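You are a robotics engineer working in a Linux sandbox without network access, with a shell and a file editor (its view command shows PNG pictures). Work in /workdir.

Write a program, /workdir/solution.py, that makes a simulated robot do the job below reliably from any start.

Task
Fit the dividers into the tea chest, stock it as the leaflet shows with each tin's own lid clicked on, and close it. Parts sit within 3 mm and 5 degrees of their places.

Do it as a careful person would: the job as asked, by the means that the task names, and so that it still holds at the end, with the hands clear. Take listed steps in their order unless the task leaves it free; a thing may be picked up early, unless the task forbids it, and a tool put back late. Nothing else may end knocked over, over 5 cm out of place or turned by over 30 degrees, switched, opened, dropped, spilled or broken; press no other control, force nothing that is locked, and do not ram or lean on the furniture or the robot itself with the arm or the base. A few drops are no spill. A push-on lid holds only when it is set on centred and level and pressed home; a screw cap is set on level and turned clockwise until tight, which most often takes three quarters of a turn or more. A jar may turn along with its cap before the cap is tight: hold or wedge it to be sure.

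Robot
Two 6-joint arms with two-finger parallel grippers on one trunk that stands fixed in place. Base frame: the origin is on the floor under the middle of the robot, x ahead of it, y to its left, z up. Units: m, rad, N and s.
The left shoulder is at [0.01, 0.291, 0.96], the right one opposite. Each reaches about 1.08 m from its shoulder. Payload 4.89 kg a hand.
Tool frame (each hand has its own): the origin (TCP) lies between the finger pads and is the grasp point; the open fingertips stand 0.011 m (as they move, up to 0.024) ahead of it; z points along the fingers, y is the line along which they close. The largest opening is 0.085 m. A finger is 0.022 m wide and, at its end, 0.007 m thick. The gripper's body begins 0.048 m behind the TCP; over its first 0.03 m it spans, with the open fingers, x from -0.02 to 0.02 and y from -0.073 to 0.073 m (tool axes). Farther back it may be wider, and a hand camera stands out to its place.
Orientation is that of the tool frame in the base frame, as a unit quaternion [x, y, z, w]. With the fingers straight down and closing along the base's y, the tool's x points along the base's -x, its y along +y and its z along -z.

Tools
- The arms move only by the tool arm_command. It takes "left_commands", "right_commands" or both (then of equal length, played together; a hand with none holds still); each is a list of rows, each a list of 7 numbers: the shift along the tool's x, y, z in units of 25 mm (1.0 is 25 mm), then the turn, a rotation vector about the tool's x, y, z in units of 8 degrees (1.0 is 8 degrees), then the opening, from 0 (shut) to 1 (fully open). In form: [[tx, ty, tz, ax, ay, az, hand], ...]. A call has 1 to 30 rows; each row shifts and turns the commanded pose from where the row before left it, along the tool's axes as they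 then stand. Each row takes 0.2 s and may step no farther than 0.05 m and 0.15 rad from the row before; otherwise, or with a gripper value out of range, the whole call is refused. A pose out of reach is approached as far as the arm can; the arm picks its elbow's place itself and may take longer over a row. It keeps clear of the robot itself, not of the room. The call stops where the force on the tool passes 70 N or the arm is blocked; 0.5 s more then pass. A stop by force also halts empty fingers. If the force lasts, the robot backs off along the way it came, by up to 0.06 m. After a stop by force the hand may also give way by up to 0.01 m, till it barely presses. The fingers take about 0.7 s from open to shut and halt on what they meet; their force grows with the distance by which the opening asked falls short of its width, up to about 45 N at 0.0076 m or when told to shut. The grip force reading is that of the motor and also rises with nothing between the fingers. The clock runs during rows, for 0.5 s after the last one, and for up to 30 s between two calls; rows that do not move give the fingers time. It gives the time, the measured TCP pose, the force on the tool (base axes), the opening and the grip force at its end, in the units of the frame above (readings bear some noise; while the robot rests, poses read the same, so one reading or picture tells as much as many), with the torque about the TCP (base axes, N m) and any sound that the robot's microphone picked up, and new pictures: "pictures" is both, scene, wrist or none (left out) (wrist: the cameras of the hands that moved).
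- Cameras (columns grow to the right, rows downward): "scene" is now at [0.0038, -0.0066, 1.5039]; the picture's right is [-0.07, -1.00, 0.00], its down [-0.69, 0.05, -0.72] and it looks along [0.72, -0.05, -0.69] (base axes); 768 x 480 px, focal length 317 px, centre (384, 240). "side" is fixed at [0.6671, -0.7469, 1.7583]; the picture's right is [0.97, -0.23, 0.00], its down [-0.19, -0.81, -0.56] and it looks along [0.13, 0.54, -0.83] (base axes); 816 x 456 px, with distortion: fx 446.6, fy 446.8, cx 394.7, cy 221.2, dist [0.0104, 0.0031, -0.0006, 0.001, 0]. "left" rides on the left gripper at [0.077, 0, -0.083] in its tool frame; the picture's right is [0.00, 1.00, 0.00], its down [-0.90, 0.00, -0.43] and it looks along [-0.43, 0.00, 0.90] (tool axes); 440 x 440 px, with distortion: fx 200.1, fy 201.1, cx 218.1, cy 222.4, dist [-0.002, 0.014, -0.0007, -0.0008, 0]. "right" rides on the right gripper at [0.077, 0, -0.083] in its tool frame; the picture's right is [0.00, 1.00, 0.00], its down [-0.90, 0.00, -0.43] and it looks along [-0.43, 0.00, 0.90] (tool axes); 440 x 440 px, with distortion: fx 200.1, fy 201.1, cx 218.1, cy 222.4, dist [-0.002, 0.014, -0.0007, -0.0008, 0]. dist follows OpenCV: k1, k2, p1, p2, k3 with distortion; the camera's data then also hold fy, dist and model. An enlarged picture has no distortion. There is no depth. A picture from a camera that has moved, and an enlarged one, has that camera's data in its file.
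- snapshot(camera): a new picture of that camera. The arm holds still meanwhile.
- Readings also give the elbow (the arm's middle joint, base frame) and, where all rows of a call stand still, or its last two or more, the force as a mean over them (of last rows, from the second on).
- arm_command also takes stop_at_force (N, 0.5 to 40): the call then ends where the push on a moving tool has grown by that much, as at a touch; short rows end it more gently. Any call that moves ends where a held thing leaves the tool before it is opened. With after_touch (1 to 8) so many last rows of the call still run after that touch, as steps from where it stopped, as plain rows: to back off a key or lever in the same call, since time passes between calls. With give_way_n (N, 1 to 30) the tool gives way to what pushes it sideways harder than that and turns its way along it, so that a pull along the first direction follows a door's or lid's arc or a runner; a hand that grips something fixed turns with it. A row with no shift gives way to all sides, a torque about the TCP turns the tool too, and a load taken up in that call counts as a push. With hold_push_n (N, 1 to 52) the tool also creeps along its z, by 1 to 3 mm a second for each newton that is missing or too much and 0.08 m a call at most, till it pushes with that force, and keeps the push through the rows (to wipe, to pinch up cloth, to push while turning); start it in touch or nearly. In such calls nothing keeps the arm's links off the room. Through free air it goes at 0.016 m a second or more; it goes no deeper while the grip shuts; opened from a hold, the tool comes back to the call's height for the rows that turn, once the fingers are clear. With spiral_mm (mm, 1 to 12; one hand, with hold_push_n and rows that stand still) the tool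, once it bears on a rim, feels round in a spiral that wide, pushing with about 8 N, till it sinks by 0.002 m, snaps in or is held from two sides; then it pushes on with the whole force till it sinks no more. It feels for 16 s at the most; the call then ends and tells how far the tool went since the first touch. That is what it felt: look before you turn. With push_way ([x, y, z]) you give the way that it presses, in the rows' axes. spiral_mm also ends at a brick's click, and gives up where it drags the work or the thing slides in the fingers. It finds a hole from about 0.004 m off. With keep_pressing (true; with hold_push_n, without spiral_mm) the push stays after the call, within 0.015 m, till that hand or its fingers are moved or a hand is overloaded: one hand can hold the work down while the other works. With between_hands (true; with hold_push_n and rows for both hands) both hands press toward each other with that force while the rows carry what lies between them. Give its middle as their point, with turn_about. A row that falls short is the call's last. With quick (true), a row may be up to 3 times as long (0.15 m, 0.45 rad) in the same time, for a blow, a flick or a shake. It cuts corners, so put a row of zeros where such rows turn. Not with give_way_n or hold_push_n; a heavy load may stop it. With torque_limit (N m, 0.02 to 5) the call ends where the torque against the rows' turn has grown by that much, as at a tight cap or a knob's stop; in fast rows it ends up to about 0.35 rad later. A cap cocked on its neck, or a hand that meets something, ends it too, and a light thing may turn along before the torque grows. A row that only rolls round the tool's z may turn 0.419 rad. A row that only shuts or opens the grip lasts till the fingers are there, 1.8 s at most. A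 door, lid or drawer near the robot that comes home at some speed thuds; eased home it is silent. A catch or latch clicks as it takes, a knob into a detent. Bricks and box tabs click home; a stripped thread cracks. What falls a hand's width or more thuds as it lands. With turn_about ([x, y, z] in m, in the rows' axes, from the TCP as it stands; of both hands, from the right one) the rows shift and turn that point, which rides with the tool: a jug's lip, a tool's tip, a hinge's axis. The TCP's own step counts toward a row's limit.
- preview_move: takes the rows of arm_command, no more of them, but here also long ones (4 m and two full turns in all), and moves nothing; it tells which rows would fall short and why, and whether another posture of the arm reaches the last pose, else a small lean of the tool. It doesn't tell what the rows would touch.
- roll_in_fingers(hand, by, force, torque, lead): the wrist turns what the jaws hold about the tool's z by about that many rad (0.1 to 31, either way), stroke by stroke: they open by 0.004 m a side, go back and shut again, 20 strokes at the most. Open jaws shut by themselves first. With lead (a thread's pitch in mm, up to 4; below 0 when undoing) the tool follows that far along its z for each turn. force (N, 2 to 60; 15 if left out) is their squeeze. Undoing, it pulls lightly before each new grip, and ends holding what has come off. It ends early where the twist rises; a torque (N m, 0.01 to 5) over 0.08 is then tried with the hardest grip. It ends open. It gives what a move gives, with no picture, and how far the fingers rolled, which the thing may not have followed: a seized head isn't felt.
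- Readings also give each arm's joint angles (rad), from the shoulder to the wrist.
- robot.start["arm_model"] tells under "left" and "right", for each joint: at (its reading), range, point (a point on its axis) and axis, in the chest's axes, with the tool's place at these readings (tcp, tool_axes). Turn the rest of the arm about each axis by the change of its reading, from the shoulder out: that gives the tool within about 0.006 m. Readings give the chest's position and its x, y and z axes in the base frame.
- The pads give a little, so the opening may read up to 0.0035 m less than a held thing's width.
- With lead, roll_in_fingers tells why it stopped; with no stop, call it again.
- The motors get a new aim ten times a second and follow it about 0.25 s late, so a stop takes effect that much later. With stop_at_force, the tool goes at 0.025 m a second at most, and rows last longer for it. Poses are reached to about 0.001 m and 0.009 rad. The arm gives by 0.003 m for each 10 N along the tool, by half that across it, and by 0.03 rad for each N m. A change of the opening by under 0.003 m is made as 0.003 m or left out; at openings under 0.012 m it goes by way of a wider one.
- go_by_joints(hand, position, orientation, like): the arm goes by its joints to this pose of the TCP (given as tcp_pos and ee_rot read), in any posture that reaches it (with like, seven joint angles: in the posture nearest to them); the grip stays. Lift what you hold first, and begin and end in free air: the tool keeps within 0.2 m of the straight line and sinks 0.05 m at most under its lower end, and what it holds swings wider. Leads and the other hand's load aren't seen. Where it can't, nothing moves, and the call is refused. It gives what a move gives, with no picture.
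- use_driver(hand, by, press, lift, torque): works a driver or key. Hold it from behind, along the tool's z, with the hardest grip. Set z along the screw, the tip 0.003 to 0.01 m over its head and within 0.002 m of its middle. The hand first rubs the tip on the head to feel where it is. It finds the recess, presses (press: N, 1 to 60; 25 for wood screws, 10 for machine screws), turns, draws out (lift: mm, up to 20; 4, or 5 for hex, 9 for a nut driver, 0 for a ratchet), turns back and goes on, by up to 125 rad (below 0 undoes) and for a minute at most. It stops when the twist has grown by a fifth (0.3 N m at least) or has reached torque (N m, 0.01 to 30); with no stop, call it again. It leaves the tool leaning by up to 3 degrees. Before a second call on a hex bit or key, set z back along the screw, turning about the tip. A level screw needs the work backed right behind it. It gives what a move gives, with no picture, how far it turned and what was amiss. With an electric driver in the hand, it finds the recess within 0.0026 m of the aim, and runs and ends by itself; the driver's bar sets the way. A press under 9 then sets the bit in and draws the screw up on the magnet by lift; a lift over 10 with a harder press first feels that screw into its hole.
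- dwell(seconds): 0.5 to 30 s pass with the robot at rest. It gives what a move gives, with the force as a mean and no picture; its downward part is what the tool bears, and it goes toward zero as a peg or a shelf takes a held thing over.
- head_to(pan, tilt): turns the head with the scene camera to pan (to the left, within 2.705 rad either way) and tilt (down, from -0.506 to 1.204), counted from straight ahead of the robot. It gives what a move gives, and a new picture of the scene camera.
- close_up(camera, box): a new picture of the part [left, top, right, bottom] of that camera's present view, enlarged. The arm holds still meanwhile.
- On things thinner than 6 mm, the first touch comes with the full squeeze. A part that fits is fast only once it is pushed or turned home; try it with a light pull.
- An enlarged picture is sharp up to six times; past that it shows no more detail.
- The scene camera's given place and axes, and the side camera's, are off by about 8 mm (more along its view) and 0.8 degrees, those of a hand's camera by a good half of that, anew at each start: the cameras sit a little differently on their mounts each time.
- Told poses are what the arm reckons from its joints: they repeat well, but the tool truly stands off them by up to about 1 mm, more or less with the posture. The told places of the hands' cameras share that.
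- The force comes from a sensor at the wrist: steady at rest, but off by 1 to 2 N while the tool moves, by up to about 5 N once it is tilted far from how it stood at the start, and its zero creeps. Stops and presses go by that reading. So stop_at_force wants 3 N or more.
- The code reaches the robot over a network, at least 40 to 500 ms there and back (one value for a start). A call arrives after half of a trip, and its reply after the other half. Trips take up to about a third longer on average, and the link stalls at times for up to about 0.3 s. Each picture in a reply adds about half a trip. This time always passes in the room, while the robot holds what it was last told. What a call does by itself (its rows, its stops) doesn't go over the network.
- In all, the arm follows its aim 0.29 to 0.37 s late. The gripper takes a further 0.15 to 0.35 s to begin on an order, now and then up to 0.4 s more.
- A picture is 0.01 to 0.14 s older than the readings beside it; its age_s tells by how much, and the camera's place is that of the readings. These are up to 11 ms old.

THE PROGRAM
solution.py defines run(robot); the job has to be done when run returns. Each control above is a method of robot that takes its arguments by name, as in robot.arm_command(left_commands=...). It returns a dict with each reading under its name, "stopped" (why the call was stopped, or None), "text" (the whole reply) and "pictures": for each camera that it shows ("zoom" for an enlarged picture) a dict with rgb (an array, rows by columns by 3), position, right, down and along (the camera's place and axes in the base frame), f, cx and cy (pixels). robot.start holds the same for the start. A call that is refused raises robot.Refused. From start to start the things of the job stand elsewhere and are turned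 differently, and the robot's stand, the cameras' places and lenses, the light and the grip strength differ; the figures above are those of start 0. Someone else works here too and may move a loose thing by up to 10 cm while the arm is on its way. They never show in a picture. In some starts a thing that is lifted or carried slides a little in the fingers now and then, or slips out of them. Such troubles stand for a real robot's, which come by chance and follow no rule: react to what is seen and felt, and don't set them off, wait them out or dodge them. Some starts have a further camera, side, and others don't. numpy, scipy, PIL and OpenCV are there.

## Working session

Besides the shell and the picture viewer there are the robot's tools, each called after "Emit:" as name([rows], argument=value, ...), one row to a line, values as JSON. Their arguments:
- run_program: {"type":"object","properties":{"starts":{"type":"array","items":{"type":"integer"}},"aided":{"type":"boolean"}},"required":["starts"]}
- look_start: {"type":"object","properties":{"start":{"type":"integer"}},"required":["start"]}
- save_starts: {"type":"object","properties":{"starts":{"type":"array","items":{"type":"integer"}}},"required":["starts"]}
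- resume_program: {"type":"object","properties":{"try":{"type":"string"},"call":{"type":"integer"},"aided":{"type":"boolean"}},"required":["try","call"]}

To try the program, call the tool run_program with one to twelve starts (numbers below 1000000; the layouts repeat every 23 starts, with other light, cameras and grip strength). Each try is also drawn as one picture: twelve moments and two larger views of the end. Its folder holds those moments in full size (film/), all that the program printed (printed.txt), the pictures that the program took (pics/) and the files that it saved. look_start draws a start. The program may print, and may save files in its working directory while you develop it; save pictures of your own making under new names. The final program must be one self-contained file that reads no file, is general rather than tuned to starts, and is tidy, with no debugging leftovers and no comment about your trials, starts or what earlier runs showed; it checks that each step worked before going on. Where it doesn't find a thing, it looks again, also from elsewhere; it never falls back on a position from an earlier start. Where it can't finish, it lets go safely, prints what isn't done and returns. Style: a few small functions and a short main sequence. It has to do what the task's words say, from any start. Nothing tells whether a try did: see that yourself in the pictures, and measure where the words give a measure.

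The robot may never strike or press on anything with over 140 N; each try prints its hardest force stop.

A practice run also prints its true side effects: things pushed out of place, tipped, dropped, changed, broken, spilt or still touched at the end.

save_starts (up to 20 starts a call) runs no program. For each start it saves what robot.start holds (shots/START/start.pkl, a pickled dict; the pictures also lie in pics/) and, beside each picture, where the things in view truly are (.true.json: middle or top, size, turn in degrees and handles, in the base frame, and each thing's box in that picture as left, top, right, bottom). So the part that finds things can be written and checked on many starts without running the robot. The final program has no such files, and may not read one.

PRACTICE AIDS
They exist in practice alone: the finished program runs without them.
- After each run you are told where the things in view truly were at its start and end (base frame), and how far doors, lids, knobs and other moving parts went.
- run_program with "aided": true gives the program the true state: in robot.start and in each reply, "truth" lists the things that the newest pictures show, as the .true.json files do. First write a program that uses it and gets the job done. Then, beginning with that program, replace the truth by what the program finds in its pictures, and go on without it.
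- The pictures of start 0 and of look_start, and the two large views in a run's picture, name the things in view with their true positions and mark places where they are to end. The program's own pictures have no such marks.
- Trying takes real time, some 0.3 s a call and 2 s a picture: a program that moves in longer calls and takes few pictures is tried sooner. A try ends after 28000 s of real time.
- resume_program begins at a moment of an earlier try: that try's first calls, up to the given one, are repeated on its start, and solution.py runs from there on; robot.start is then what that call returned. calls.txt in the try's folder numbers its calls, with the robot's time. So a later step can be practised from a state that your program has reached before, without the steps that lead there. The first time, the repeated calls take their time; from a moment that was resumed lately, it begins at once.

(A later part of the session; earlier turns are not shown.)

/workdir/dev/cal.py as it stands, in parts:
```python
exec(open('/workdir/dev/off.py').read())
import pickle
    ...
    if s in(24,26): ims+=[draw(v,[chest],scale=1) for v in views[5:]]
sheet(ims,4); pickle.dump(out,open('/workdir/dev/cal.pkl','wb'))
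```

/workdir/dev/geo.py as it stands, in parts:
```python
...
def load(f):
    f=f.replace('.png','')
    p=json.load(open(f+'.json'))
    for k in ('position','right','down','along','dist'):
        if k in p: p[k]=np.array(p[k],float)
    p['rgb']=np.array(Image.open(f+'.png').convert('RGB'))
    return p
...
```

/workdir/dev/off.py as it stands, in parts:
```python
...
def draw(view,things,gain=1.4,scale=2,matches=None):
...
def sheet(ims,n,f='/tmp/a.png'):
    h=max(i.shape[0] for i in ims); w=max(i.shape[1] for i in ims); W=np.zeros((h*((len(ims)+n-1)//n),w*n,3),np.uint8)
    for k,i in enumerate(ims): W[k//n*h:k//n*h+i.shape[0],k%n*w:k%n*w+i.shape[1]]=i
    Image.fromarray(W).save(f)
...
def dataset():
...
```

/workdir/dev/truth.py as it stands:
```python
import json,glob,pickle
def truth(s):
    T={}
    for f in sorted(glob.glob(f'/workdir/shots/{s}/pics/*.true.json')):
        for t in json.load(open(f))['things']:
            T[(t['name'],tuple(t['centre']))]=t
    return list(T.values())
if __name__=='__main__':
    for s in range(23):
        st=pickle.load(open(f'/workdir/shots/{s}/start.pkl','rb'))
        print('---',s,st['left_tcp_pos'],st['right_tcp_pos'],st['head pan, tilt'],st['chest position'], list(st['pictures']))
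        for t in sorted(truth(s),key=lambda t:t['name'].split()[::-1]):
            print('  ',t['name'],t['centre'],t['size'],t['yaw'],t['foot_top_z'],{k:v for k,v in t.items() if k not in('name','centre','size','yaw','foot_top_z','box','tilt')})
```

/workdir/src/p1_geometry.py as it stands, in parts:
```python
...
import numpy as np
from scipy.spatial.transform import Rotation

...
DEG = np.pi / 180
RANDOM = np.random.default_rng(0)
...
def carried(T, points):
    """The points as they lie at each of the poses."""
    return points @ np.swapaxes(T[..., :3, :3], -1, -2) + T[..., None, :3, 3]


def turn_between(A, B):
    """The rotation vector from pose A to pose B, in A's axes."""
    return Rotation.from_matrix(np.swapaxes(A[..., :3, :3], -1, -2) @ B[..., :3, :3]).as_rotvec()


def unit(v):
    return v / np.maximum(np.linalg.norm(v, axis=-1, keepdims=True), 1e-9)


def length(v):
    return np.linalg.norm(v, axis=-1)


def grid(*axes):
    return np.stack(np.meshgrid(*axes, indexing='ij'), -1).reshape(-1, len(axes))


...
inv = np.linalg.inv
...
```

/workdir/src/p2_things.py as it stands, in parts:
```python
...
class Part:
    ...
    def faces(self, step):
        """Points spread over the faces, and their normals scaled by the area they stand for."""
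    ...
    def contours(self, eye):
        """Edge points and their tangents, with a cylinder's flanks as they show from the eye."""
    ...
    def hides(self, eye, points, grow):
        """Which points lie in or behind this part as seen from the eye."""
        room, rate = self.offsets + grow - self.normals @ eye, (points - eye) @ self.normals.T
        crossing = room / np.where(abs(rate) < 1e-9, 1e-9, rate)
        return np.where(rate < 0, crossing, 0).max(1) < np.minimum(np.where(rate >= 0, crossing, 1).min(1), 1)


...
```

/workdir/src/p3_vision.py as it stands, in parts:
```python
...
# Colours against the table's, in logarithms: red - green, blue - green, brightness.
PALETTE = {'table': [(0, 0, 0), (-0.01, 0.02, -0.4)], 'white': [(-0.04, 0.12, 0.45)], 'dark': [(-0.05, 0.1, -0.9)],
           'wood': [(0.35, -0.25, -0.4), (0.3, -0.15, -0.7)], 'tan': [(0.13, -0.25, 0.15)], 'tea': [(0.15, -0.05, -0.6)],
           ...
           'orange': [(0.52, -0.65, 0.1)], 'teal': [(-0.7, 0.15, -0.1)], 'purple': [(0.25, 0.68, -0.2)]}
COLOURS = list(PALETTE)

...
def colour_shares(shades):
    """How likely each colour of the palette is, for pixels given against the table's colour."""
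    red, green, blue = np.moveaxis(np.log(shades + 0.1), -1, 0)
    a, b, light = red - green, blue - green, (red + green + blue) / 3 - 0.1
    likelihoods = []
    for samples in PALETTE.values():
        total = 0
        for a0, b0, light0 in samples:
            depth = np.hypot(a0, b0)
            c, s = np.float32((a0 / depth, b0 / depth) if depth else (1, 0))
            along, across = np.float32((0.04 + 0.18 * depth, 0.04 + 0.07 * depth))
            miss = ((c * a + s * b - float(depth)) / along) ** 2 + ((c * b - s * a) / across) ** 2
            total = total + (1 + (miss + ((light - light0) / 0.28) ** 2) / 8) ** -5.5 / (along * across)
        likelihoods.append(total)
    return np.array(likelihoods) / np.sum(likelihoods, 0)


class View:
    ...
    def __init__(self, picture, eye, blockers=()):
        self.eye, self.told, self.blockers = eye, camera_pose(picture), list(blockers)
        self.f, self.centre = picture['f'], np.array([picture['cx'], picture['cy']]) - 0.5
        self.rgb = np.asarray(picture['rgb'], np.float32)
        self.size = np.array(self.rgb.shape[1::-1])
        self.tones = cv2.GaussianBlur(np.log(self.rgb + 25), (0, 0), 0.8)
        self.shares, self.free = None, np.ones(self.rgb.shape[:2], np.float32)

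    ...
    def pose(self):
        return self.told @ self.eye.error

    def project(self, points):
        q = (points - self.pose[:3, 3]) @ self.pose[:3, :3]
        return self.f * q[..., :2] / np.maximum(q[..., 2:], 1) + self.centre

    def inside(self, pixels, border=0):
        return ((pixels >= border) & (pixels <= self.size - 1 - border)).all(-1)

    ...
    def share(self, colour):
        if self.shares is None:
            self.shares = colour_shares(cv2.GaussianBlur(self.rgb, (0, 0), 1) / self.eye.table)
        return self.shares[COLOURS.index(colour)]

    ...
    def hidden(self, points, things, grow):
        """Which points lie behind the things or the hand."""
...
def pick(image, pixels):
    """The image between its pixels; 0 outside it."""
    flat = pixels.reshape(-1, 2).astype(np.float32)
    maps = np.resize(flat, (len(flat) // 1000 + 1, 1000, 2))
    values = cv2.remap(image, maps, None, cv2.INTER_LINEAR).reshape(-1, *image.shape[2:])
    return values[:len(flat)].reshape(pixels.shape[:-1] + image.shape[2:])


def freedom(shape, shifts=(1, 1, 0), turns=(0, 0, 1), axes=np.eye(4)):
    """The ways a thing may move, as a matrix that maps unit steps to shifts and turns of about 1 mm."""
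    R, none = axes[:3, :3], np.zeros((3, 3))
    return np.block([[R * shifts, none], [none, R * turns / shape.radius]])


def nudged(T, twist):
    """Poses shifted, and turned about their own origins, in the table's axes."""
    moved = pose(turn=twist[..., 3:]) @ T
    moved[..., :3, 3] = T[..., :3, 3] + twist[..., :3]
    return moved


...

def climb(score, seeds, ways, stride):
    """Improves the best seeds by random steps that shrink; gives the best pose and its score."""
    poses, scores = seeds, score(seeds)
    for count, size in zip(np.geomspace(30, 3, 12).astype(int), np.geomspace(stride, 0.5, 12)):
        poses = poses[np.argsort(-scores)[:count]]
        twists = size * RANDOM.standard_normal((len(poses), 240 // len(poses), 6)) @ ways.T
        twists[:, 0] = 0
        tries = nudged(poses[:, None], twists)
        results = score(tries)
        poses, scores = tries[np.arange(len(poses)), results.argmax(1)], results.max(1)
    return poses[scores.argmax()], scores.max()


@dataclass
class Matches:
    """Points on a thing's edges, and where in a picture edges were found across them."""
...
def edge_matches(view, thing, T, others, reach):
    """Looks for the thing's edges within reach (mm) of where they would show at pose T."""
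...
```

```bash
cd /workdir && cat > /tmp/v.py <<'E'
exec(open('/workdir/dev/off.py').read())
import pickle; cal=pickle.load(open('/workdir/dev/cal.pkl','rb'))
ims=[]
for s,views,eyes,things in dataset():
    print(s,[ (round(float(np.median(length(np.diff(v.tones,axis=1)))),4)) for v in (views[4],views[5],views[9])],[e.table for e in eyes])
    if s!=25: continue
    chest=[t for t in things if t.shape is CHEST][0]; chest.pose=cal[s][0]
    for e,x in zip(eyes,cal[s][1]): e.error=x
    for v in (views[6],views[9]):
        im=draw(v,[chest],scale=2,gain=1.8); m=edge_matches(v,chest,chest.pose,[],4)
        for (u,w),k in zip((m.found+.5)*2,m.weights): cv2.circle(im,(int(u),int(w)),1,(255,int(255*k),0),-1)
        ims.append(im)
sheet(ims,2)
E
python3 /tmp/v.py
```

```text
24 [0.0077, 0.0151, 0.0128] [array([121.32, 111.31,  98.87], dtype=float32), array([100.98,  96.74,  86.6 ], dtype=float32), array([100.11,  97.69,  90.59], dtype=float32)]
25 [0.0077, 0.0072, 0.0095] [array([97.08, 95.06, 86.09], dtype=float32), array([83.78, 84.5 , 78.79], dtype=float32), array([87.89, 88.87, 88.53], dtype=float32)]
26 [0.0066, 0.011, 0.0153] [array([79.41, 78.33, 70.  ], dtype=float32), array([93.46, 94.25, 85.55], dtype=float32), array([83.36, 84.53, 76.44], dtype=float32)]
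27 [0.01, 0.0079, 0.0171] [array([89.51, 92.36, 84.04], dtype=float32), array([99.03, 99.16, 88.  ], dtype=float32), array([88.65, 89.02, 80.39], dtype=float32)]
28 [0.0111, 0.0143, 0.0143] [array([88.65, 89.74, 81.68], dtype=float32), array([100.15,  97.31,  86.8 ], dtype=float32), array([82.08, 85.  , 79.49], dtype=float32)]
29 [0.0104, 0.0073, 0.0084] [array([111.85, 108.9 ,  92.88], dtype=float32), array([103.63, 104.51,  93.05], dtype=float32), array([118.54, 118.04, 107.55], dtype=float32)]
30 [0.0159, 0.0109, 0.011] [array([101.5 ,  99.79,  87.24], dtype=float32), array([109.93, 104.05,  89.46], dtype=float32), array([91.35, 90.72, 80.89], dtype=float32)]
31 [0.0148, 0.008, 0.0096] [array([118.5 , 108.66,  91.85], dtype=float32), array([115.  , 106.75,  93.39], dtype=float32), array([108.98,  98.09,  81.53], dtype=float32)]
32 [0.0096, 0.0109, 0.012] [array([105.99, 103.68,  95.75], dtype=float32), array([100.97,  95.3 ,  85.22], dtype=float32), array([84.88, 82.94, 75.63], dtype=float32)]
33 [0.01, 0.0092, 0.0173] [array([82.68, 81.01, 75.08], dtype=float32), array([86.2 , 90.  , 85.33], dtype=float32), array([86.17, 84.17, 76.84], dtype=float32)]
34 [0.0084, 0.0092, 0.016] [array([85.77, 85.69, 81.  ], dtype=float32), array([80.12, 77.97, 69.73], dtype=float32), array([108.5 , 106.63,  98.19], dtype=float32)]
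46 [0.0129, 0.0149, 0.0099] [array([120.65, 123.34, 111.72], dtype=float32), array([106.3 , 101.65,  87.98], dtype=float32), array([105.04, 109.53, 100.47], dtype=float32)]
```

View /tmp/a.png

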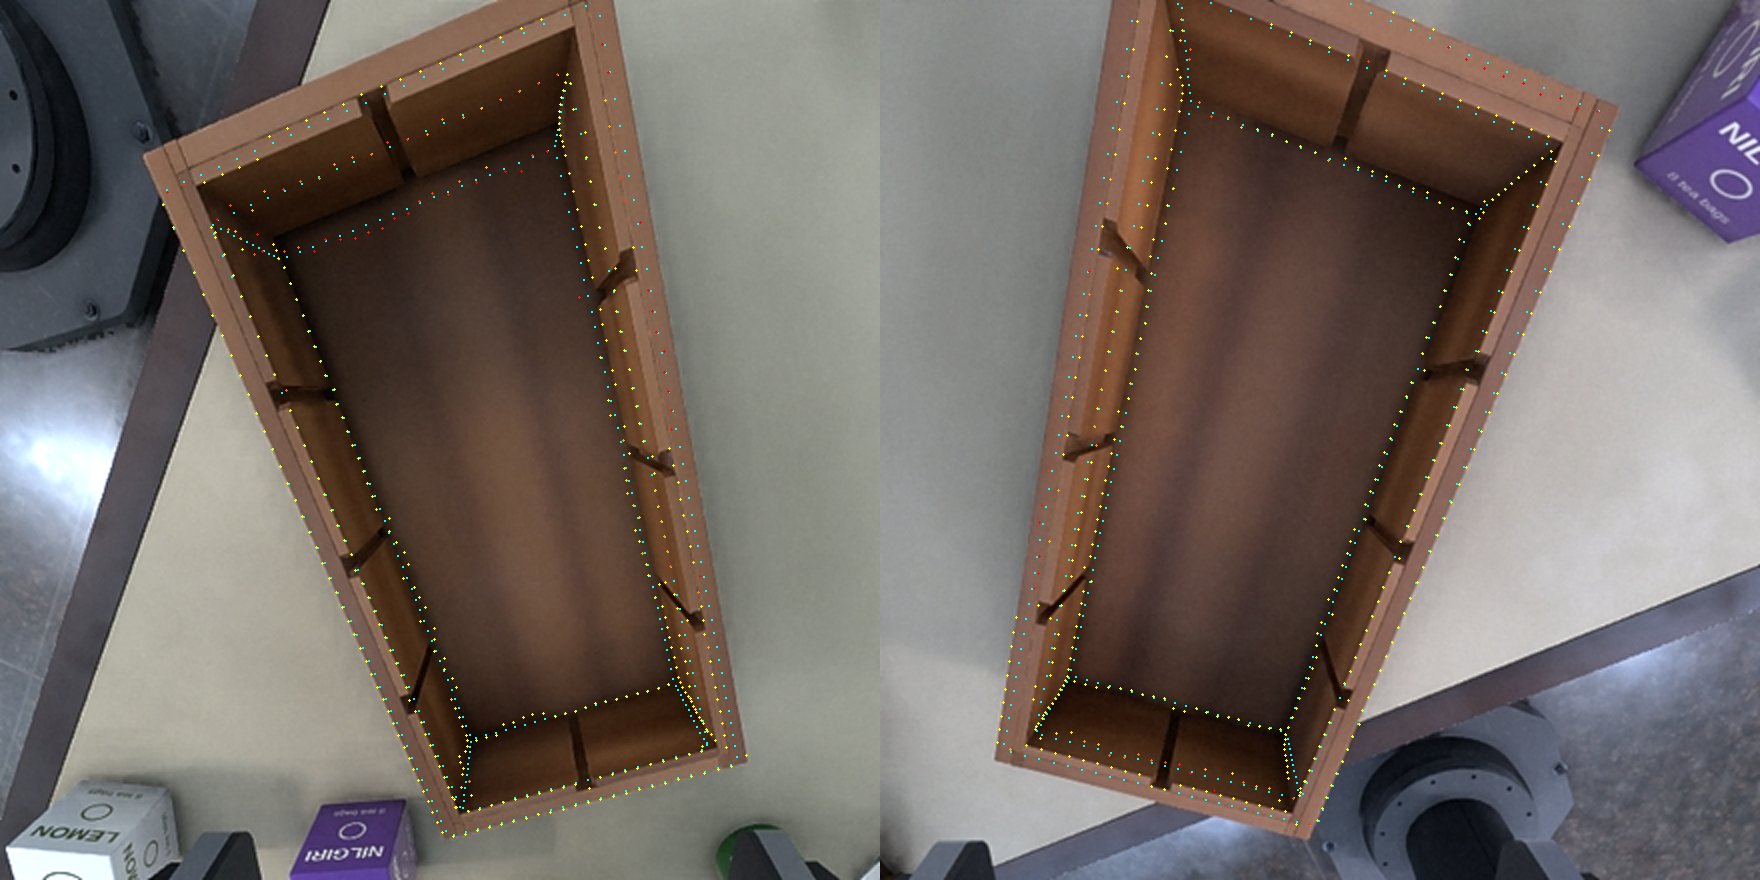

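```bash
cd /workdir && python3 - <<'E'
s=open('src/p3_vision.py').read()
a=s.index('@dataclass\nclass Matches')
s=s[:a]+'''class Edges:
    """Points on a thing's edges at pose T, with the picture's contrast within reach (mm) across them."""

    def __init__(self, view, thing, T, others, reach):
        eye = (inv(T) @ view.pose)[:3, 3]
        points, tangents = map(np.concatenate, zip(*(part.contours(eye) for part in thing.shape.outline)))
        world = carried(T, points)
        pixels = view.project(world)
        keep = view.inside(pixels, 6) & ~view.hidden(world, others, 1)
        keep &= ~np.any([part.hides(eye, points, -0.3) for part in thing.shape.parts], 0)
        self.view, self.points, self.pixels = view, points[keep], pixels[keep]
        self.scales = ((world[keep] - view.pose[:3, 3]) @ view.pose[:3, 2]) / view.f
        along = unit(view.project(carried(T, self.points + tangents[keep])) - self.pixels)
        self.normals = along[:, ::-1] * (1, -1)
        self.span = int(min(reach / self.scales.min(initial=9), 60)) + 4
        strips = self.pixels[:, None, None] + np.arange(-4, 5, 2)[:, None] * along[:, None, None] \\
            + np.arange(-self.span, self.span + 1)[:, None, None] * self.normals[:, None, None]
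        slope = length(np.diff(pick(view.tones, strips).mean(2), axis=1))
        before, peak, after = slope[:, :-2], slope[:, 1:-1], slope[:, 2:]
        shift = (after - before) / np.maximum(4 * peak - 2 * after - 2 * before, 1e-6)
        self.places = np.arange(1.5 - self.span, self.span - 1) + np.clip(shift, -0.5, 0.5)
        self.peaks = np.where((peak >= before) & (peak > after), peak ** 2 / (peak ** 2 + 0.06 ** 2), 0)
        self.ridges = gaussian_filter1d(self.peaks, max(1, 0.6 / self.scales.min(initial=9)), mode='constant')

    def offsets(self, T):
        return ((self.view.project(carried(T, self.points)) - self.pixels) * self.normals).sum(-1)

    def score(self, T):
        column = np.clip(np.rint(self.offsets(T) + self.span - 1.5), 0, 2 * self.span - 3).astype(int)
        return self.ridges[np.arange(len(self.points)), column].sum(-1)

    def misses(self, T, spread):
        """How far (mm) each point is from the edge it fits best, and how well it does."""
        misses = (self.offsets(T)[:, None] - self.places) * self.scales[:, None]
        worth = self.peaks * np.exp(-0.5 * misses ** 2 / (spread ** 2 + 0.25 * self.scales[:, None] ** 2))
        best = np.arange(len(misses)), worth.argmax(1)
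        return misses[best], worth[best]

    def rates(self, T):
        """How the misses change with a twist of the thing, and with one of the camera."""
        C, world = self.view.pose, carried(T, self.points)
        q = (world - C[:3, 3]) @ C[:3, :3]
        g = np.column_stack([self.normals, -(self.normals * q[:, :2]).sum(1) / q[:, 2]])
        G = g @ C[:3, :3].T
        return np.hstack([G, np.cross(world - T[:3, 3], G)]), -np.hstack([g, np.cross(q, g)])


MOUNT_PLAY = np.array([6, 6, 10, 0.01, 0.01, 0.01])


def adjust(T, edges, ways, eyes=(), matched_at=None):
    """Moves the pose, and the mounts of the eyes named, till the edges agree best."""
    for spread in (1.5, 1, 0.7, 0.5, 0.4, 0.4):
        normal, pull = np.eye(6 + 6 * len(eyes)), np.zeros(6 + 6 * len(eyes))
        for e in edges:
            (misses, weights), (by_thing, by_camera) = e.misses(T, spread), e.rates(T)
            rates = np.hstack([by_thing @ ways] + [by_camera * MOUNT_PLAY * (e.view.eye is eye) for eye in eyes])
            weighted = rates.T * weights * e.view.eye.trust
            normal, pull = normal + weighted @ rates, pull - weighted @ misses
        for i, eye in enumerate(eyes, 1):
            pull[6 * i:6 * i + 6] -= np.r_[eye.error[:3, 3], turn_between(np.eye(4), eye.error)] / MOUNT_PLAY
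        steps = np.linalg.solve(normal, pull).reshape(-1, 6)
        T = nudged(T, ways @ steps[0])
        for eye, step in zip(eyes, steps[1:] * MOUNT_PLAY):
            eye.error = eye.error @ pose(step[:3], step[3:])
    return T


def refine(thing, T, views, others, ways, reach=4):
    """Fits the pose to the edges in the views; gives it and how well the edges then agree (0 to 1)."""
    if reach:
        edges = [Edges(view, thing, T, others, 2 * reach) for view in views]
        seeds = nudged(T, np.linspace(0, 0.6 * reach, 600)[:, None] * RANDOM.standard_normal((600, 6)) @ ways.T)
        T, _ = climb(lambda U: sum(e.score(U) for e in edges), seeds, ways, reach / 3, 0.15)
    edges = [Edges(view, thing, T, others, 3) for view in views]
    T = adjust(T, edges, ways)
    agreement = np.concatenate([e.misses(T, 0.5)[1] for e in edges])
    return T, agreement.sum() / max(len(agreement), 30)


'''
s=s.replace('def climb(score, seeds, ways, stride):','def climb(score, seeds, ways, stride, finest=0.5):').replace('np.geomspace(stride, 0.5, 12)','np.geomspace(stride, finest, 12)')
open('src/p3_vision.py','w').write(s)
s=open('src/p1_geometry.py').read().replace('from scipy.spatial','from scipy.ndimage import gaussian_filter1d\nfrom scipy.spatial'); open('src/p1_geometry.py','w').write(s)
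E
cat > /tmp/v.py <<'E'
exec(open('/workdir/dev/off.py').read())
def group(p):
    outer=(abs(p[:,0])>124)|(abs(p[:,1])>66); 
    lvl=np.where(p[:,2]>36.9,0,np.where((p[:,2]<-36.9)|(~outer&(p[:,2]<-28.9)),1,2))
    return (~outer)*3+lvl
R={k:[] for k in range(6)}
for s,views,eyes,things in dataset():
    chest=[t for t in things if t.shape is CHEST][0]; others=[t for t in things if t is not chest]; T0=chest.pose; out=[]; t0=time.time()
    for v in views[4:]:
        T,q=refine(chest,T0,[v],[],freedom(CHEST,(1,1,1),(.1,.1,.3)),25 if v is views[4] else 12)
        T,q=refine(chest,T,[v],[],freedom(CHEST,(1,1,1),(1,1,1)),3)
        T,q=refine(chest,T,[v],[],3*freedom(CHEST,(1,1,1),(1,1,1)),0)
        C=inv(v.told)@T0@inv(T)@v.pose; out.append(np.r_[C[:3,3],turn_between(np.eye(4),C)/DEG,q])
        e=Edges(v,chest,T,others,3); r,w=e.misses(T,1); J=e.rates(T)[0]; o=e.points*[1,1,0]; o=np.where(abs(o[:,:1])-58>abs(o[:,1:2]),o*[1,0,0],o*[0,1,0])
        sg=np.sign(((o@T[:3,:3].T)*J[:,:3]).sum(1)); g=group(e.points)
        if v is not views[4]:
            for k in R: R[k]+=list((-r*sg)[(g==k)&(w>.15)])
    out=np.array(out)
    print(s,'%.1fs'%(time.time()-t0),out[:,6],'head',out[0,:6]); print('    L',out[1:5,:6].mean(0),out[1:5,:6].std(0));  print('    R',out[5:,:6].mean(0),out[5:,:6].std(0))
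for k in R: print('  ',['out top','out bot','out vert','in top','floor','in vert'][k],len(R[k]),np.percentile(R[k],[10,25,50,75,90]))
E
python3 /tmp/v.py
```

```text
24 1.5s [0.74 0.67 0.66 0.67 0.65 0.66 0.68 0.65 0.67] head [-3.85 -8.66  1.03 -0.56 -0.16 -0.1 ]
    L [-0.04 -7.17  7.56 -0.09  0.08 -0.15] [0.75 0.68 0.39 0.14 0.11 0.06]
    R [-4.05  3.2  -3.64 -0.15  0.04 -0.51] [1.   0.54 0.42 0.04 0.07 0.04]
25 1.5s [0.73 0.69 0.68 0.71 0.72 0.68 0.72 0.72 0.68] head [-11.52 -13.08 -10.66  -0.11   0.6   -0.28]
    L [ 3.05 -1.77  1.19 -0.39 -0.34  0.61] [0.39 0.18 0.05 0.08 0.03 0.03]
    R [-0.67  0.21  6.99  0.27 -0.44  0.58] [0.79 0.63 0.18 0.19 0.17 0.08]
26 1.5s [0.76 0.72 0.72 0.69 0.7  0.66 0.66 0.64 0.66] head [-1.98 -0.07 -6.96  0.56 -0.33  0.84]
    L [ 0.28  3.15 -1.23  0.21 -0.07 -0.25] [0.61 0.58 0.26 0.11 0.12 0.05]
    R [-1.03 -0.87  8.13 -0.11 -0.34 -0.04] [2.36 1.28 0.35 0.16 0.46 0.43]
27 1.5s [0.79 0.62 0.65 0.65 0.59 0.67 0.69 0.7  0.69] head [-0.22 -7.53  2.66  0.15  0.    0.26]
    L [ 3.15 -2.31  0.69 -0.43  0.07  0.64] [0.53 0.18 0.16 0.12 0.13 0.06]
    R [-1.75  2.49  5.41 -0.17 -0.08  0.81] [1.06 1.24 0.51 0.13 0.26 0.16]
28 1.5s [0.78 0.67 0.68 0.66 0.69 0.68 0.69 0.64 0.66] head [ -3.71  -3.24 -21.36   0.1    0.17  -0.17]
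    L [-2.47  1.73 -1.53 -0.28  0.01  0.36] [0.31 0.06 0.03 0.05 0.06 0.02]
    R [ 1.3   1.11  0.06  0.17 -0.68  0.01] [0.39 0.67 0.19 0.13 0.1  0.09]
29 1.4s [0.73 0.72 0.69 0.72 0.7  0.71 0.65 0.76 0.71] head [ 9.99 -5.11  5.84 -0.34 -0.54 -0.5 ]
    L [-3.42  0.4   3.58 -0.26 -0.   -0.12] [1.02 0.52 0.27 0.08 0.07 0.04]
    R [-0.74 -0.89  0.8   0.3   0.03 -0.43] [0.78 1.39 0.72 0.15 0.11 0.06]
30 1.4s [0.75 0.68 0.72 0.67 0.68 0.74 0.74 0.72 0.69] head [-1.94 -3.72 22.19 -0.04 -0.01  0.85]
    L [-1.56 -5.62 -2.45 -0.14  0.25  0.23] [0.31 0.25 0.11 0.07 0.06 0.01]
    R [-0.62  2.49  2.72 -0.18  0.07  0.09] [0.68 1.04 0.55 0.11 0.1  0.06]
31 1.5s [0.77 0.62 0.62 0.63 0.62 0.72 0.74 0.74 0.72] head [-11.65   4.21 -11.85  -0.28   0.43   0.83]
    L [-1.92  3.36  7.11 -0.07 -0.34  0.37] [0.68 0.41 0.1  0.13 0.17 0.06]
    R [  6.93   2.93 -13.08  -0.46  -0.37   0.36] [1.06 1.11 0.57 0.14 0.02 0.02]
32 1.4s [0.78 0.68 0.71 0.67 0.68 0.71 0.76 0.71 0.7 ] head [ 0.56  2.75 12.46 -0.07  0.58  0.84]
    L [-2.03  0.64 -1.57  0.38 -0.2  -0.19] [0.95 0.81 0.37 0.03 0.07 0.03]
    R [-2.95  1.82  6.07  0.51 -0.17 -0.34] [0.43 0.6  0.32 0.05 0.08 0.07]
33 1.6s [0.4  0.68 0.7  0.73 0.69 0.63 0.65 0.57 0.63] head [ 11.33 -29.66   8.01  -0.1   -1.34   0.48]
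    L [ 1.56 -2.53  9.56 -0.02 -0.14  0.24] [0.48 0.58 0.16 0.18 0.17 0.09]
    R [-0.05 -0.08  4.01  0.3  -0.31  0.17] [0.73 0.89 0.35 0.03 0.13 0.08]
34 1.6s [0.69 0.64 0.65 0.65 0.65 0.7  0.69 0.72 0.68] head [ 0.2  -3.67  0.44 -0.43 -0.69 -0.3 ]
    L [-0.61  1.8   5.85 -0.31 -0.43  0.35] [0.46 0.21 0.02 0.09 0.14 0.07]
    R [ 1.93  1.68 -6.35  0.13  0.32 -0.18] [0.91 0.6  0.45 0.13 0.12 0.06]
46 1.5s [0.74 0.63 0.67 0.65 0.64 0.64 0.67 0.67 0.62] head [  2.05  -1.76 -11.87  -0.38  -0.66   0.74]
    L [  0.57  -0.39 -15.06   0.34  -0.08   0.47] [0.6  0.33 0.2  0.1  0.19 0.08]
    R [-0.04  0.08  2.5  -0.21  0.16  0.15] [1.28 1.4  0.59 0.13 0.15 0.09]
   out top 12086 [-0.32 -0.26 -0.17 -0.05  0.13]
   out bot 524 [-0.74 -0.39 -0.17  0.01  0.1 ]
   out vert 323 [-0.5  -0.27 -0.11  0.22  0.43]
   in top 11315 [-0.19 -0.05  0.06  0.14  0.22]
   floor 9117 [-0.45  0.02  0.25  0.53  0.85]
   in vert 3524 [-0.6  -0.23 -0.04  0.24  0.71]
```

```bash
cd /workdir && python3 - <<'E'
s=open('src/p3_vision.py').read()
a=s.index('    def rates(self, T):'); b=s.index('def refine(')
s=s[:a]+'''    def rates(self, T):
        """How the misses change with a twist of the thing."""
        C, world = self.view.pose, carried(T, self.points)
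        q = (world - C[:3, 3]) @ C[:3, :3]
        g = np.column_stack([self.normals, -(self.normals * q[:, :2]).sum(1) / q[:, 2]]) @ C[:3, :3].T
        return np.hstack([g, np.cross(world - T[:3, 3], g)])


def adjust(T, edges, ways):
    """Moves the pose till the edges agree best."""
    for spread in (1.5, 1, 0.7, 0.5, 0.4, 0.4):
        normal, pull = np.eye(6), np.zeros(6)
        for e in edges:
            (misses, weights), rates = e.misses(T, spread), e.rates(T) @ ways
            weighted = rates.T * weights * e.view.eye.trust
            normal, pull = normal + weighted @ rates, pull - weighted @ misses
        T = nudged(T, ways @ np.linalg.solve(normal, pull))
    return T


'''+s[b:]
s+='''def solve_mounts(T, sightings):
    """Finds the cameras' mounting errors and the chest's pose from where each view saw it; gives the worst miss too."""
    eyes = list({id(view.eye): view.eye for view, _ in sightings}.values())
    play = np.array([6, 6, 10, 0.01, 0.01, 0.01])
    seen = [carried(inv(view.pose) @ U, BOX.corners) for view, U in sightings]

    def misses(x):
        chest = nudged(T, np.array([x[0], x[1], 0, 0, 0, x[2] / 100]))
        errors = [pose(e[:3], e[3:]) for e in x[3:].reshape(-1, 6) * play]
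        return np.array([carried(inv(view.told @ errors[eyes.index(view.eye)]) @ chest, BOX.corners) - corners
                         for (view, _), corners in zip(sightings, seen)]), chest, errors

    x = least_squares(lambda x: np.r_[misses(x)[0].ravel(), 0.5 * x[3:]], np.zeros(3 + 6 * len(eyes))).x
    left, chest, errors = misses(x)
    for eye, error in zip(eyes, errors):
        eye.error = error
    return chest, length(left).mean(1).max()


'''
s=s.replace("self.tones = cv2.GaussianBlur(np.log(self.rgb + 25), (0, 0), 0.8)","self.tones = cv2.GaussianBlur(self.rgb, (0, 0), 0.8)")
s=s.replace("        slope = length(np.diff(pick(view.tones, strips).mean(2), axis=1))\n","        tones = pick(view.tones, strips).mean(2)\n        slope = length(np.diff(tones, axis=1)) / (25 + tones.mean((1, 2)))[:, None]\n")
open('src/p3_vision.py','w').write(s)
s=open('src/p1_geometry.py').read().replace('from scipy.spatial','from scipy.optimize import least_squares\nfrom scipy.spatial'); open('src/p1_geometry.py','w').write(s)
E
cat > dev/cal.py <<'E'
exec(open('/workdir/dev/off.py').read())
import pickle
def group(p):
    outer=(abs(p[:,0])>124)|(abs(p[:,1])>66); 
    lvl=np.where(p[:,2]>36.9,0,np.where((p[:,2]<-36.9)|(~outer&(p[:,2]<-28.9)),1,2))
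    return (~outer)*3+lvl
R={k:[] for k in range(6)}; out={}
for s,views,eyes,things in dataset():
    chest=[t for t in things if t.shape is CHEST][0]; others=[t for t in things if t is not chest]; T0=chest.pose; S=[]
    for v in views[4:]:
        T,q=max((refine(chest,T0,[v],[],freedom(CHEST,(1,1,1),(.1,.1,.3)),30 if v is views[4] else 12) for k in range(3)),key=lambda r:r[1])
        T,q=refine(chest,T,[v],[],freedom(CHEST,(1,1,1),(1,1,1)),3)
        T,q=refine(chest,T,[v],[],3*freedom(CHEST,(1,1,1),(1,1,1)),0); S.append((v,T))
        e=Edges(v,chest,T,others,3); r,w=e.misses(T,1); J=e.rates(T); o=e.points*[1,1,0]; o=np.where(abs(o[:,:1])-58>abs(o[:,1:2]),o*[1,0,0],o*[0,1,0])
        sg=np.sign(((o@T[:3,:3].T)*J[:,:3]).sum(1)); g=group(e.points)
        if v is not views[4]:
            for k in R: R[k]+=list((-r*sg)[(g==k)&(w>.15)])
    T,w=solve_mounts(T0,S); out[s]=(T,[e.error for e in eyes])
    print(s,'worst %.2f'%w,(T-T0)[:2,3],'%.2f'%(turn_between(T0,T)[2]/DEG),*[(refine(chest,T,[v],others,freedom(CHEST),2)[0]-T)[:2,3].round(1) for v in views[:1]+views[4:]])
for k in R: print('  ',['out top','out bot','out vert','in top','floor','in vert'][k],len(R[k]),np.percentile(R[k],[10,25,50,75,90]))
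pickle.dump(out,open('/workdir/dev/cal.pkl','wb'))
E
python3 dev/cal.py
```

```text
24 worst 0.67 [0.43 0.52] -0.14 [-0.3 -0. ] [-0.  0.] [-0.1 -0.4] [-0.1 -0.4] [ 0.  -0.5] [-0.2 -0.3] [0.1 0.3] [0.  0.4] [0.2 0.3] [0.  0.6]
25 worst 0.84 [-0.29 -0.7 ] 0.72 [-0.   0.2] [-0.1 -0. ] [-0.3  0.1] [-0.2  0.6] [-0.1  0.2] [0.1 0.5] [ 0.4 -0.5] [ 0.1 -0.4] [ 0.3 -0.4] [ 0.2 -0.5]
26 worst 1.93 [0.1  0.42] 0.34 [-0.   0.1] [ 0. -0.] [ 0.4 -0.5] [ 0.5 -0.7] [ 0.2 -0.5] [ 0.4 -0.6] [-0.1  0.6] [0.  0.6] [-0.5  0.3] [-0.5  0.7]
27 worst 1.10 [-1.31 -0.46] -0.11 [0.  0.1] [-0. -0.] [ 0.4 -0.1] [0.4 0.3] [ 0.6 -0.1] [ 0.5 -0.2] [-0.6 -0.1] [-0.4 -0.2] [-0.2 -0.1] [-0.7  0.1]
28 worst 0.56 [-0.34 -0.28] -0.23 [0.1 0.2] [0. 0.] [0.2 0.3] [0.4 0. ] [0.2 0.2] [ 0.4 -0. ] [-0.5 -0.2] [-0.3 -0.2] [-0.2 -0.2] [-0.3 -0.1]
29 worst 0.81 [-0.7  -1.23] -0.61 [-0.1  0.1] [-0.  0.] [-0.4  0.5] [-0.3  0.6] [-0.1  0.5] [-0.3  0.5] [ 0.4 -0.6] [ 0.2 -0.5] [ 0.2 -0.3] [ 0.1 -0.7]
30 worst 0.81 [0.06 0.58] -0.23 [-0.1  0.1] [-0. -0.] [ 0.3 -0.4] [ 0.2 -0.5] [ 0.2 -0.3] [ 0.3 -0.5] [-0.3  0.6] [-0.1  0.2] [-0.1  0.5] [-0.2  0.5]
31 worst 0.84 [ 0.85 -0.56] 0.47 [0.1 0.4] [0. 0.] [-0.3  0.8] [-0.1  0.5] [-0.1  0.4] [-0.3  0.5] [ 0.  -0.7] [ 0.1 -0.6] [ 0.2 -0.6] [ 0.3 -0.5]
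32 worst 0.68 [-0.32  1.06] 0.23 [-0.   0.4] [0. 0.] [0.4 0.5] [0.4 0.2] [0.6 0.1] [ 0.3 -0. ] [-0.5 -0.2] [-0.6 -0.1] [-0.3 -0.4] [-0.5 -0.2]
33 worst 1.00 [-0.98 -0.25] -0.21 [0.2 0.2] [-0. -0.] [ 0.7 -0.5] [ 0.6 -0.4] [ 0.6 -0.4] [ 0.5 -0.5] [-0.6  0.4] [-0.5  0.3] [-0.5  0.3] [-0.7  0.3]
34 worst 0.81 [-0.85 -0.9 ] -0.06 [-0.3 -0. ] [-0. -0.] [0.7 0.2] [0.4 0.2] [0.6 0.2] [0.7 0.1] [-0.8 -0.1] [-0.7 -0.3] [-0.6 -0.1] [-0.6 -0.3]
46 worst 0.88 [0.2  1.06] -0.16 [ 0.2 -0. ] [-0.  0.] [ 0.5 -0.5] [ 0.4 -0. ] [ 0.4 -0.3] [ 0.7 -0.2] [-0.4  0.4] [-0.4  0.3] [-0.4  0.1] [-0.3  0.2]
   out top 12081 [-0.33 -0.26 -0.18 -0.07  0.08]
   out bot 515 [-0.76 -0.41 -0.19 -0.01  0.08]
   out vert 323 [-0.47 -0.28 -0.13  0.19  0.38]
   in top 11329 [-0.14 -0.03  0.08  0.15  0.23]
   floor 8711 [-0.32  0.04  0.27  0.56  0.89]
   in vert 3374 [-0.64 -0.22 -0.02  0.32  0.83]
```

```bash
cd /workdir && cat >> dev/off.py <<'E'
def calibrated():
    import pickle; cal=pickle.load(open('/workdir/dev/cal.pkl','rb'))
    for s,views,eyes,things in dataset():
        [t for t in things if t.shape is CHEST][0].pose=cal[s][0]
        for e,x in zip(eyes,cal[s][1]): e.error=x
        yield s,views,eyes,things
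def feats(sh):
    r,g,b=np.moveaxis(np.log(sh+0.1),-1,0); return np.stack([r-g,b-g,(r+g+b)/3-0.1],-1)
E
cat > dev/stats.py <<'E'
exec(open('/workdir/dev/off.py').read())
import pickle
F={}
for s,views,eyes,things in calibrated():
    for v in views[1:3]+views[5:]:
        im=cv2.GaussianBlur(v.rgb,(0,0),1)/v.eye.table
        for t in things:
            parts={'chest':t.shape.parts,'cover':FRAME}.get(t.shape.kind,t.shape.parts)
            for part in parts:
                p,a=part.faces(3 if t.shape.kind!='chest' else 6); loc=abs(carried(inv(part.pose),p)); 
                inner=((part.half-loc>1.4).sum(1)>=2) if not part.round else ((length(loc[:,:2])<part.half[0]-2.5)|(loc[:,2]<part.half[2]-2))
                eye=(inv(t.pose)@v.pose)[:3,3]; w=(unit(eye-p)*unit(a)).sum(1); W=carried(t.pose,p); uv=v.project(W)
                ok=inner&(w>.3)&v.inside(uv,3)&~v.hidden(W,[o for o in things if o is not t],2)&~np.any([q.hides(eye,p,-.3) for q in t.shape.parts],0)&(W[:,2]>(20 if t.colour=='tan' else 1))
                if v.eye is not eyes[0]: ok&=((v.project(W)-v.centre)[:,1]/v.f<0.13)
                f=feats(pick(im,uv[ok])); top=p[ok,2]>27.9
                if t.shape is TIN: F.setdefault('tea',[]).append(f[top]); f=f[~top]
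                F.setdefault(t.colour,[]).append(f)
        g=grid(np.arange(640,1000,9),np.arange(-430,600,9),[0.]); uv=v.project(g); ok=v.inside(uv,3)&~v.hidden(g,things,4)
        if v.eye is not eyes[0]: ok&=((uv-v.centre)[:,1]/v.f<0.13)
        F.setdefault('table',[]).append(feats(pick(im,uv[ok])))
F={k:np.concatenate(v) for k,v in F.items()}; pickle.dump(F,open('/tmp/F.pkl','wb'))
from scipy.cluster.vq import kmeans2
for k,f in F.items():
    c,l=kmeans2(f*[1,1,.4],4,minit='++',seed=1)
    print(k,len(f))
    for i in np.argsort(-np.bincount(l,minlength=4)): print('    %.2f'%(l==i).mean(),np.median(f[l==i],0),1.48*np.median(abs(f[l==i]-np.median(f[l==i],0)),0))
E
python3 dev/stats.py
```

```text
wood 194479
    0.33 [ 0.24 -0.11 -0.41] [0.02 0.03 0.15]
    0.29 [ 0.25 -0.11 -0.89] [0.04 0.05 0.18]
    0.22 [ 0.36 -0.32 -0.87] [0.04 0.06 0.19]
    0.16 [ 0.39 -0.34 -1.39] [0.05 0.08 0.22]
tan 23537
    0.31 [ 0.13 -0.23 -0.32] [0.02 0.03 0.08]
    0.30 [ 0.13 -0.23 -0.14] [0.02 0.03 0.08]
    0.23 [ 0.14 -0.23 -0.52] [0.02 0.03 0.07]
    0.16 [ 0.16 -0.26 -0.71] [0.01 0.03 0.08]
tea 9342
    0.50 [ 0.11  0.07 -0.78] [0.13 0.08 0.16]
    0.21 [ 0.16 -0.17 -0.58] [0.03 0.07 0.15]
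    0.17 [-0.16 -0.2  -0.6 ] [0.02 0.05 0.13]
    0.11 [-0.22 -0.29 -0.78] [0.05 0.05 0.13]
red 9081
    0.30 [ 0.71 -0.03 -0.88] [0.13 0.02 0.18]
    0.27 [ 0.92  0.12 -0.48] [0.08 0.02 0.06]
    0.25 [ 1.05 -0.04 -0.89] [0.13 0.02 0.13]
    0.17 [ 0.38  0.01 -0.43] [0.13 0.04 0.31]
green 17083
    0.63 [-0.62 -0.33 -0.58] [0.05 0.05 0.12]
    0.13 [-0.4  -0.33 -0.89] [0.1  0.06 0.19]
    0.13 [-0.37 -0.15 -0.3 ] [0.16 0.07 0.14]
    0.11 [-0.15 -0.17 -0.92] [0.08 0.06 0.28]
blue 4227
    0.29 [-0.5   0.69 -0.56] [0.05 0.03 0.1 ]
    0.29 [-0.36  0.61 -0.65] [0.06 0.04 0.14]
    0.25 [-0.2   0.47 -0.62] [0.05 0.07 0.26]
    0.17 [-0.09  0.26 -0.18] [0.04 0.08 0.25]
yellow 3626
    0.38 [ 0.12 -1.05 -0.4 ] [0.02 0.07 0.14]
    0.30 [ 0.13 -1.21 -0.27] [0.01 0.07 0.11]
    0.24 [ 0.11 -0.83 -0.42] [0.02 0.09 0.19]
    0.08 [ 0.08 -0.5  -0.38] [0.02 0.15 0.17]
teal 24341
    0.36 [-0.82  0.19 -0.36] [0.08 0.02 0.11]
    0.33 [-0.25  0.06 -0.63] [0.09 0.03 0.25]
    0.30 [-0.49  0.13 -0.47] [0.11 0.03 0.31]
    0.02 [-1.37  0.19 -0.78] [0.19 0.01 0.12]
white 10932
    0.37 [-0.07  0.14  0.48] [0.01 0.01 0.07]
    0.29 [-0.06  0.11  0.24] [0.02 0.02 0.09]
    0.24 [-0.05  0.08  0.  ] [0.02 0.02 0.1 ]
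    0.10 [-0.03  0.05 -0.28] [0.02 0.02 0.12]
purple 11167
    0.47 [ 0.26  0.74 -0.34] [0.06 0.05 0.19]
    0.25 [ 0.19  0.55 -0.44] [0.04 0.08 0.25]
    0.15 [ 0.08  0.37 -0.  ] [0.04 0.1  0.16]
    0.13 [ 0.1   0.26 -0.64] [0.04 0.09 0.19]
orange 10532
    0.45 [ 0.48 -0.49 -0.15] [0.04 0.07 0.14]
    0.20 [ 0.29 -0.19 -0.01] [0.08 0.09 0.18]
    0.20 [ 0.54 -0.74 -0.46] [0.04 0.11 0.11]
    0.16 [ 0.36 -0.31 -0.51] [0.05 0.07 0.22]
table 79848
    0.66 [-0.    0.    0.05] [0.01 0.01 0.09]
    0.31 [-0.   -0.   -0.19] [0.02 0.01 0.1 ]
    0.02 [ 0.02  0.11 -0.78] [0.11 0.08 0.18]
    0.01 [ 0.09 -0.92 -0.11] [0.01 0.12 0.14]
```

```bash
cd /workdir && python3 - <<'E'
s=open('src/p3_vision.py').read()
a=s.index('PALETTE = '); b=s.index('COLOURS =')
s=s[:a]+'''PALETTE = {'table': [(0, 0, 0), (0, 0, -0.4)],
           'white': [(-0.07, 0.14, 0.45), (-0.05, 0.09, 0.1)],
           'dark': [(-0.06, 0.12, -1.0), (0.03, 0.08, -1.3)],
           'wood': [(0.24, -0.11, -0.45), (0.24, -0.11, -0.9), (0.36, -0.32, -0.85), (0.37, -0.3, -1.4)],
           'tan': [(0.12, -0.2, 0.1), (0.13, -0.23, -0.25), (0.15, -0.26, -0.65)],
           'tea': [(0.11, 0.07, -0.75), (-0.17, -0.22, -0.65)],
           'red': [(1.05, -0.03, -0.85), (0.9, 0.12, -0.45), (0.55, 0.03, -0.55)],
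           'yellow': [(0.12, -1.15, -0.25), (0.1, -0.75, -0.2)],
           'green': [(-0.62, -0.35, -0.65), (-0.37, -0.17, -0.3)],
           'blue': [(-0.5, 0.69, -0.55), (-0.25, 0.5, -0.5)],
           'orange': [(0.54, -0.74, -0.4), (0.47, -0.48, -0.1), (0.32, -0.22, 0.15)],
           'teal': [(-0.85, 0.19, -0.4), (-0.48, 0.13, -0.45), (-0.27, 0.07, -0.55)],
           'purple': [(0.26, 0.74, -0.35), (0.15, 0.45, -0.35)]}
'''+s[b:]
s=s.replace("(0.04 + 0.18 * depth, 0.04 + 0.07 * depth)","(0.03 + 0.15 * depth, 0.03 + 0.06 * depth)")
open('src/p3_vision.py','w').write(s)
E
cat > dev/conf.py <<'E'
exec(open('/workdir/dev/off.py').read())
import pickle; F=pickle.load(open('/tmp/F.pkl','rb'))
print(' '*7,*['%6s'%c for c in COLOURS])
for k,f in F.items():
    g=f[:,2]+.1-(f[:,0]+f[:,1])/3; sh=np.exp(np.stack([g+f[:,0],g,g+f[:,1]],-1))-.1
    print('%7s'%k,*['%6d'%(100*x) for x in colour_shares(sh.astype(np.float32)).mean(1)])
show=np.array([(200,190,160),(255,255,255),(0,0,0),(120,70,30),(230,170,110),(90,90,60),(255,0,0),(255,255,0),(0,200,0),(0,0,255),(255,128,0),(0,200,200),(160,0,255)],float)
ims=[]
for s,views,eyes,things in calibrated():
    if s in(24,26,28,31):
        v=views[0]; t0=time.time(); v.share('table'); print(time.time()-t0); ims.append(np.einsum('khw,kc->hwc',v.shares,show).astype(np.uint8)[:400])
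        v=views[10]; v.share('table'); ims.append(np.einsum('khw,kc->hwc',v.shares,show).astype(np.uint8)[:400])
sheet([np.hstack(ims[i:i+2]) for i in range(0,8,2)],1)
E
python3 dev/conf.py
```

```text
         table  white   dark   wood    tan    tea    red yellow  green   blue orange   teal purple
   wood      0      0      0     95      1      0      0      0      0      0      2      0      0
    tan      0      0      0      2     96      0      0      0      0      0      0      0      0
    tea      0      0     13     17     10     40      5      2      2      4      0      0      0
    red      0      0      0      3      0      1     94      0      0      0      0      0      0
  green      1      0      0      0      0     13      0      0     83      0      0      0      0
   blue      0      7      2      0      0      0      0      0      0     89      0      0      0
 yellow      0      0      0      0      2      0      0     97      0      0      0      0      0
   teal      0      1      1      0      0      0      0      0      0      0      0     95      0
  white      7     91      0      0      0      0      0      0      0      0      0      0      0
 purple      0      1      1      0      0      1      0      0      0      0      0      0     94
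 orange      0      0      0     18      1      0      0      0      0      0     77      0      0
  table     90      4      0      0      0      1      0      0      0      0      0      0      0
0.07145380973815918
0.04754471778869629
0.042876243591308594
0.052642107009887695
```

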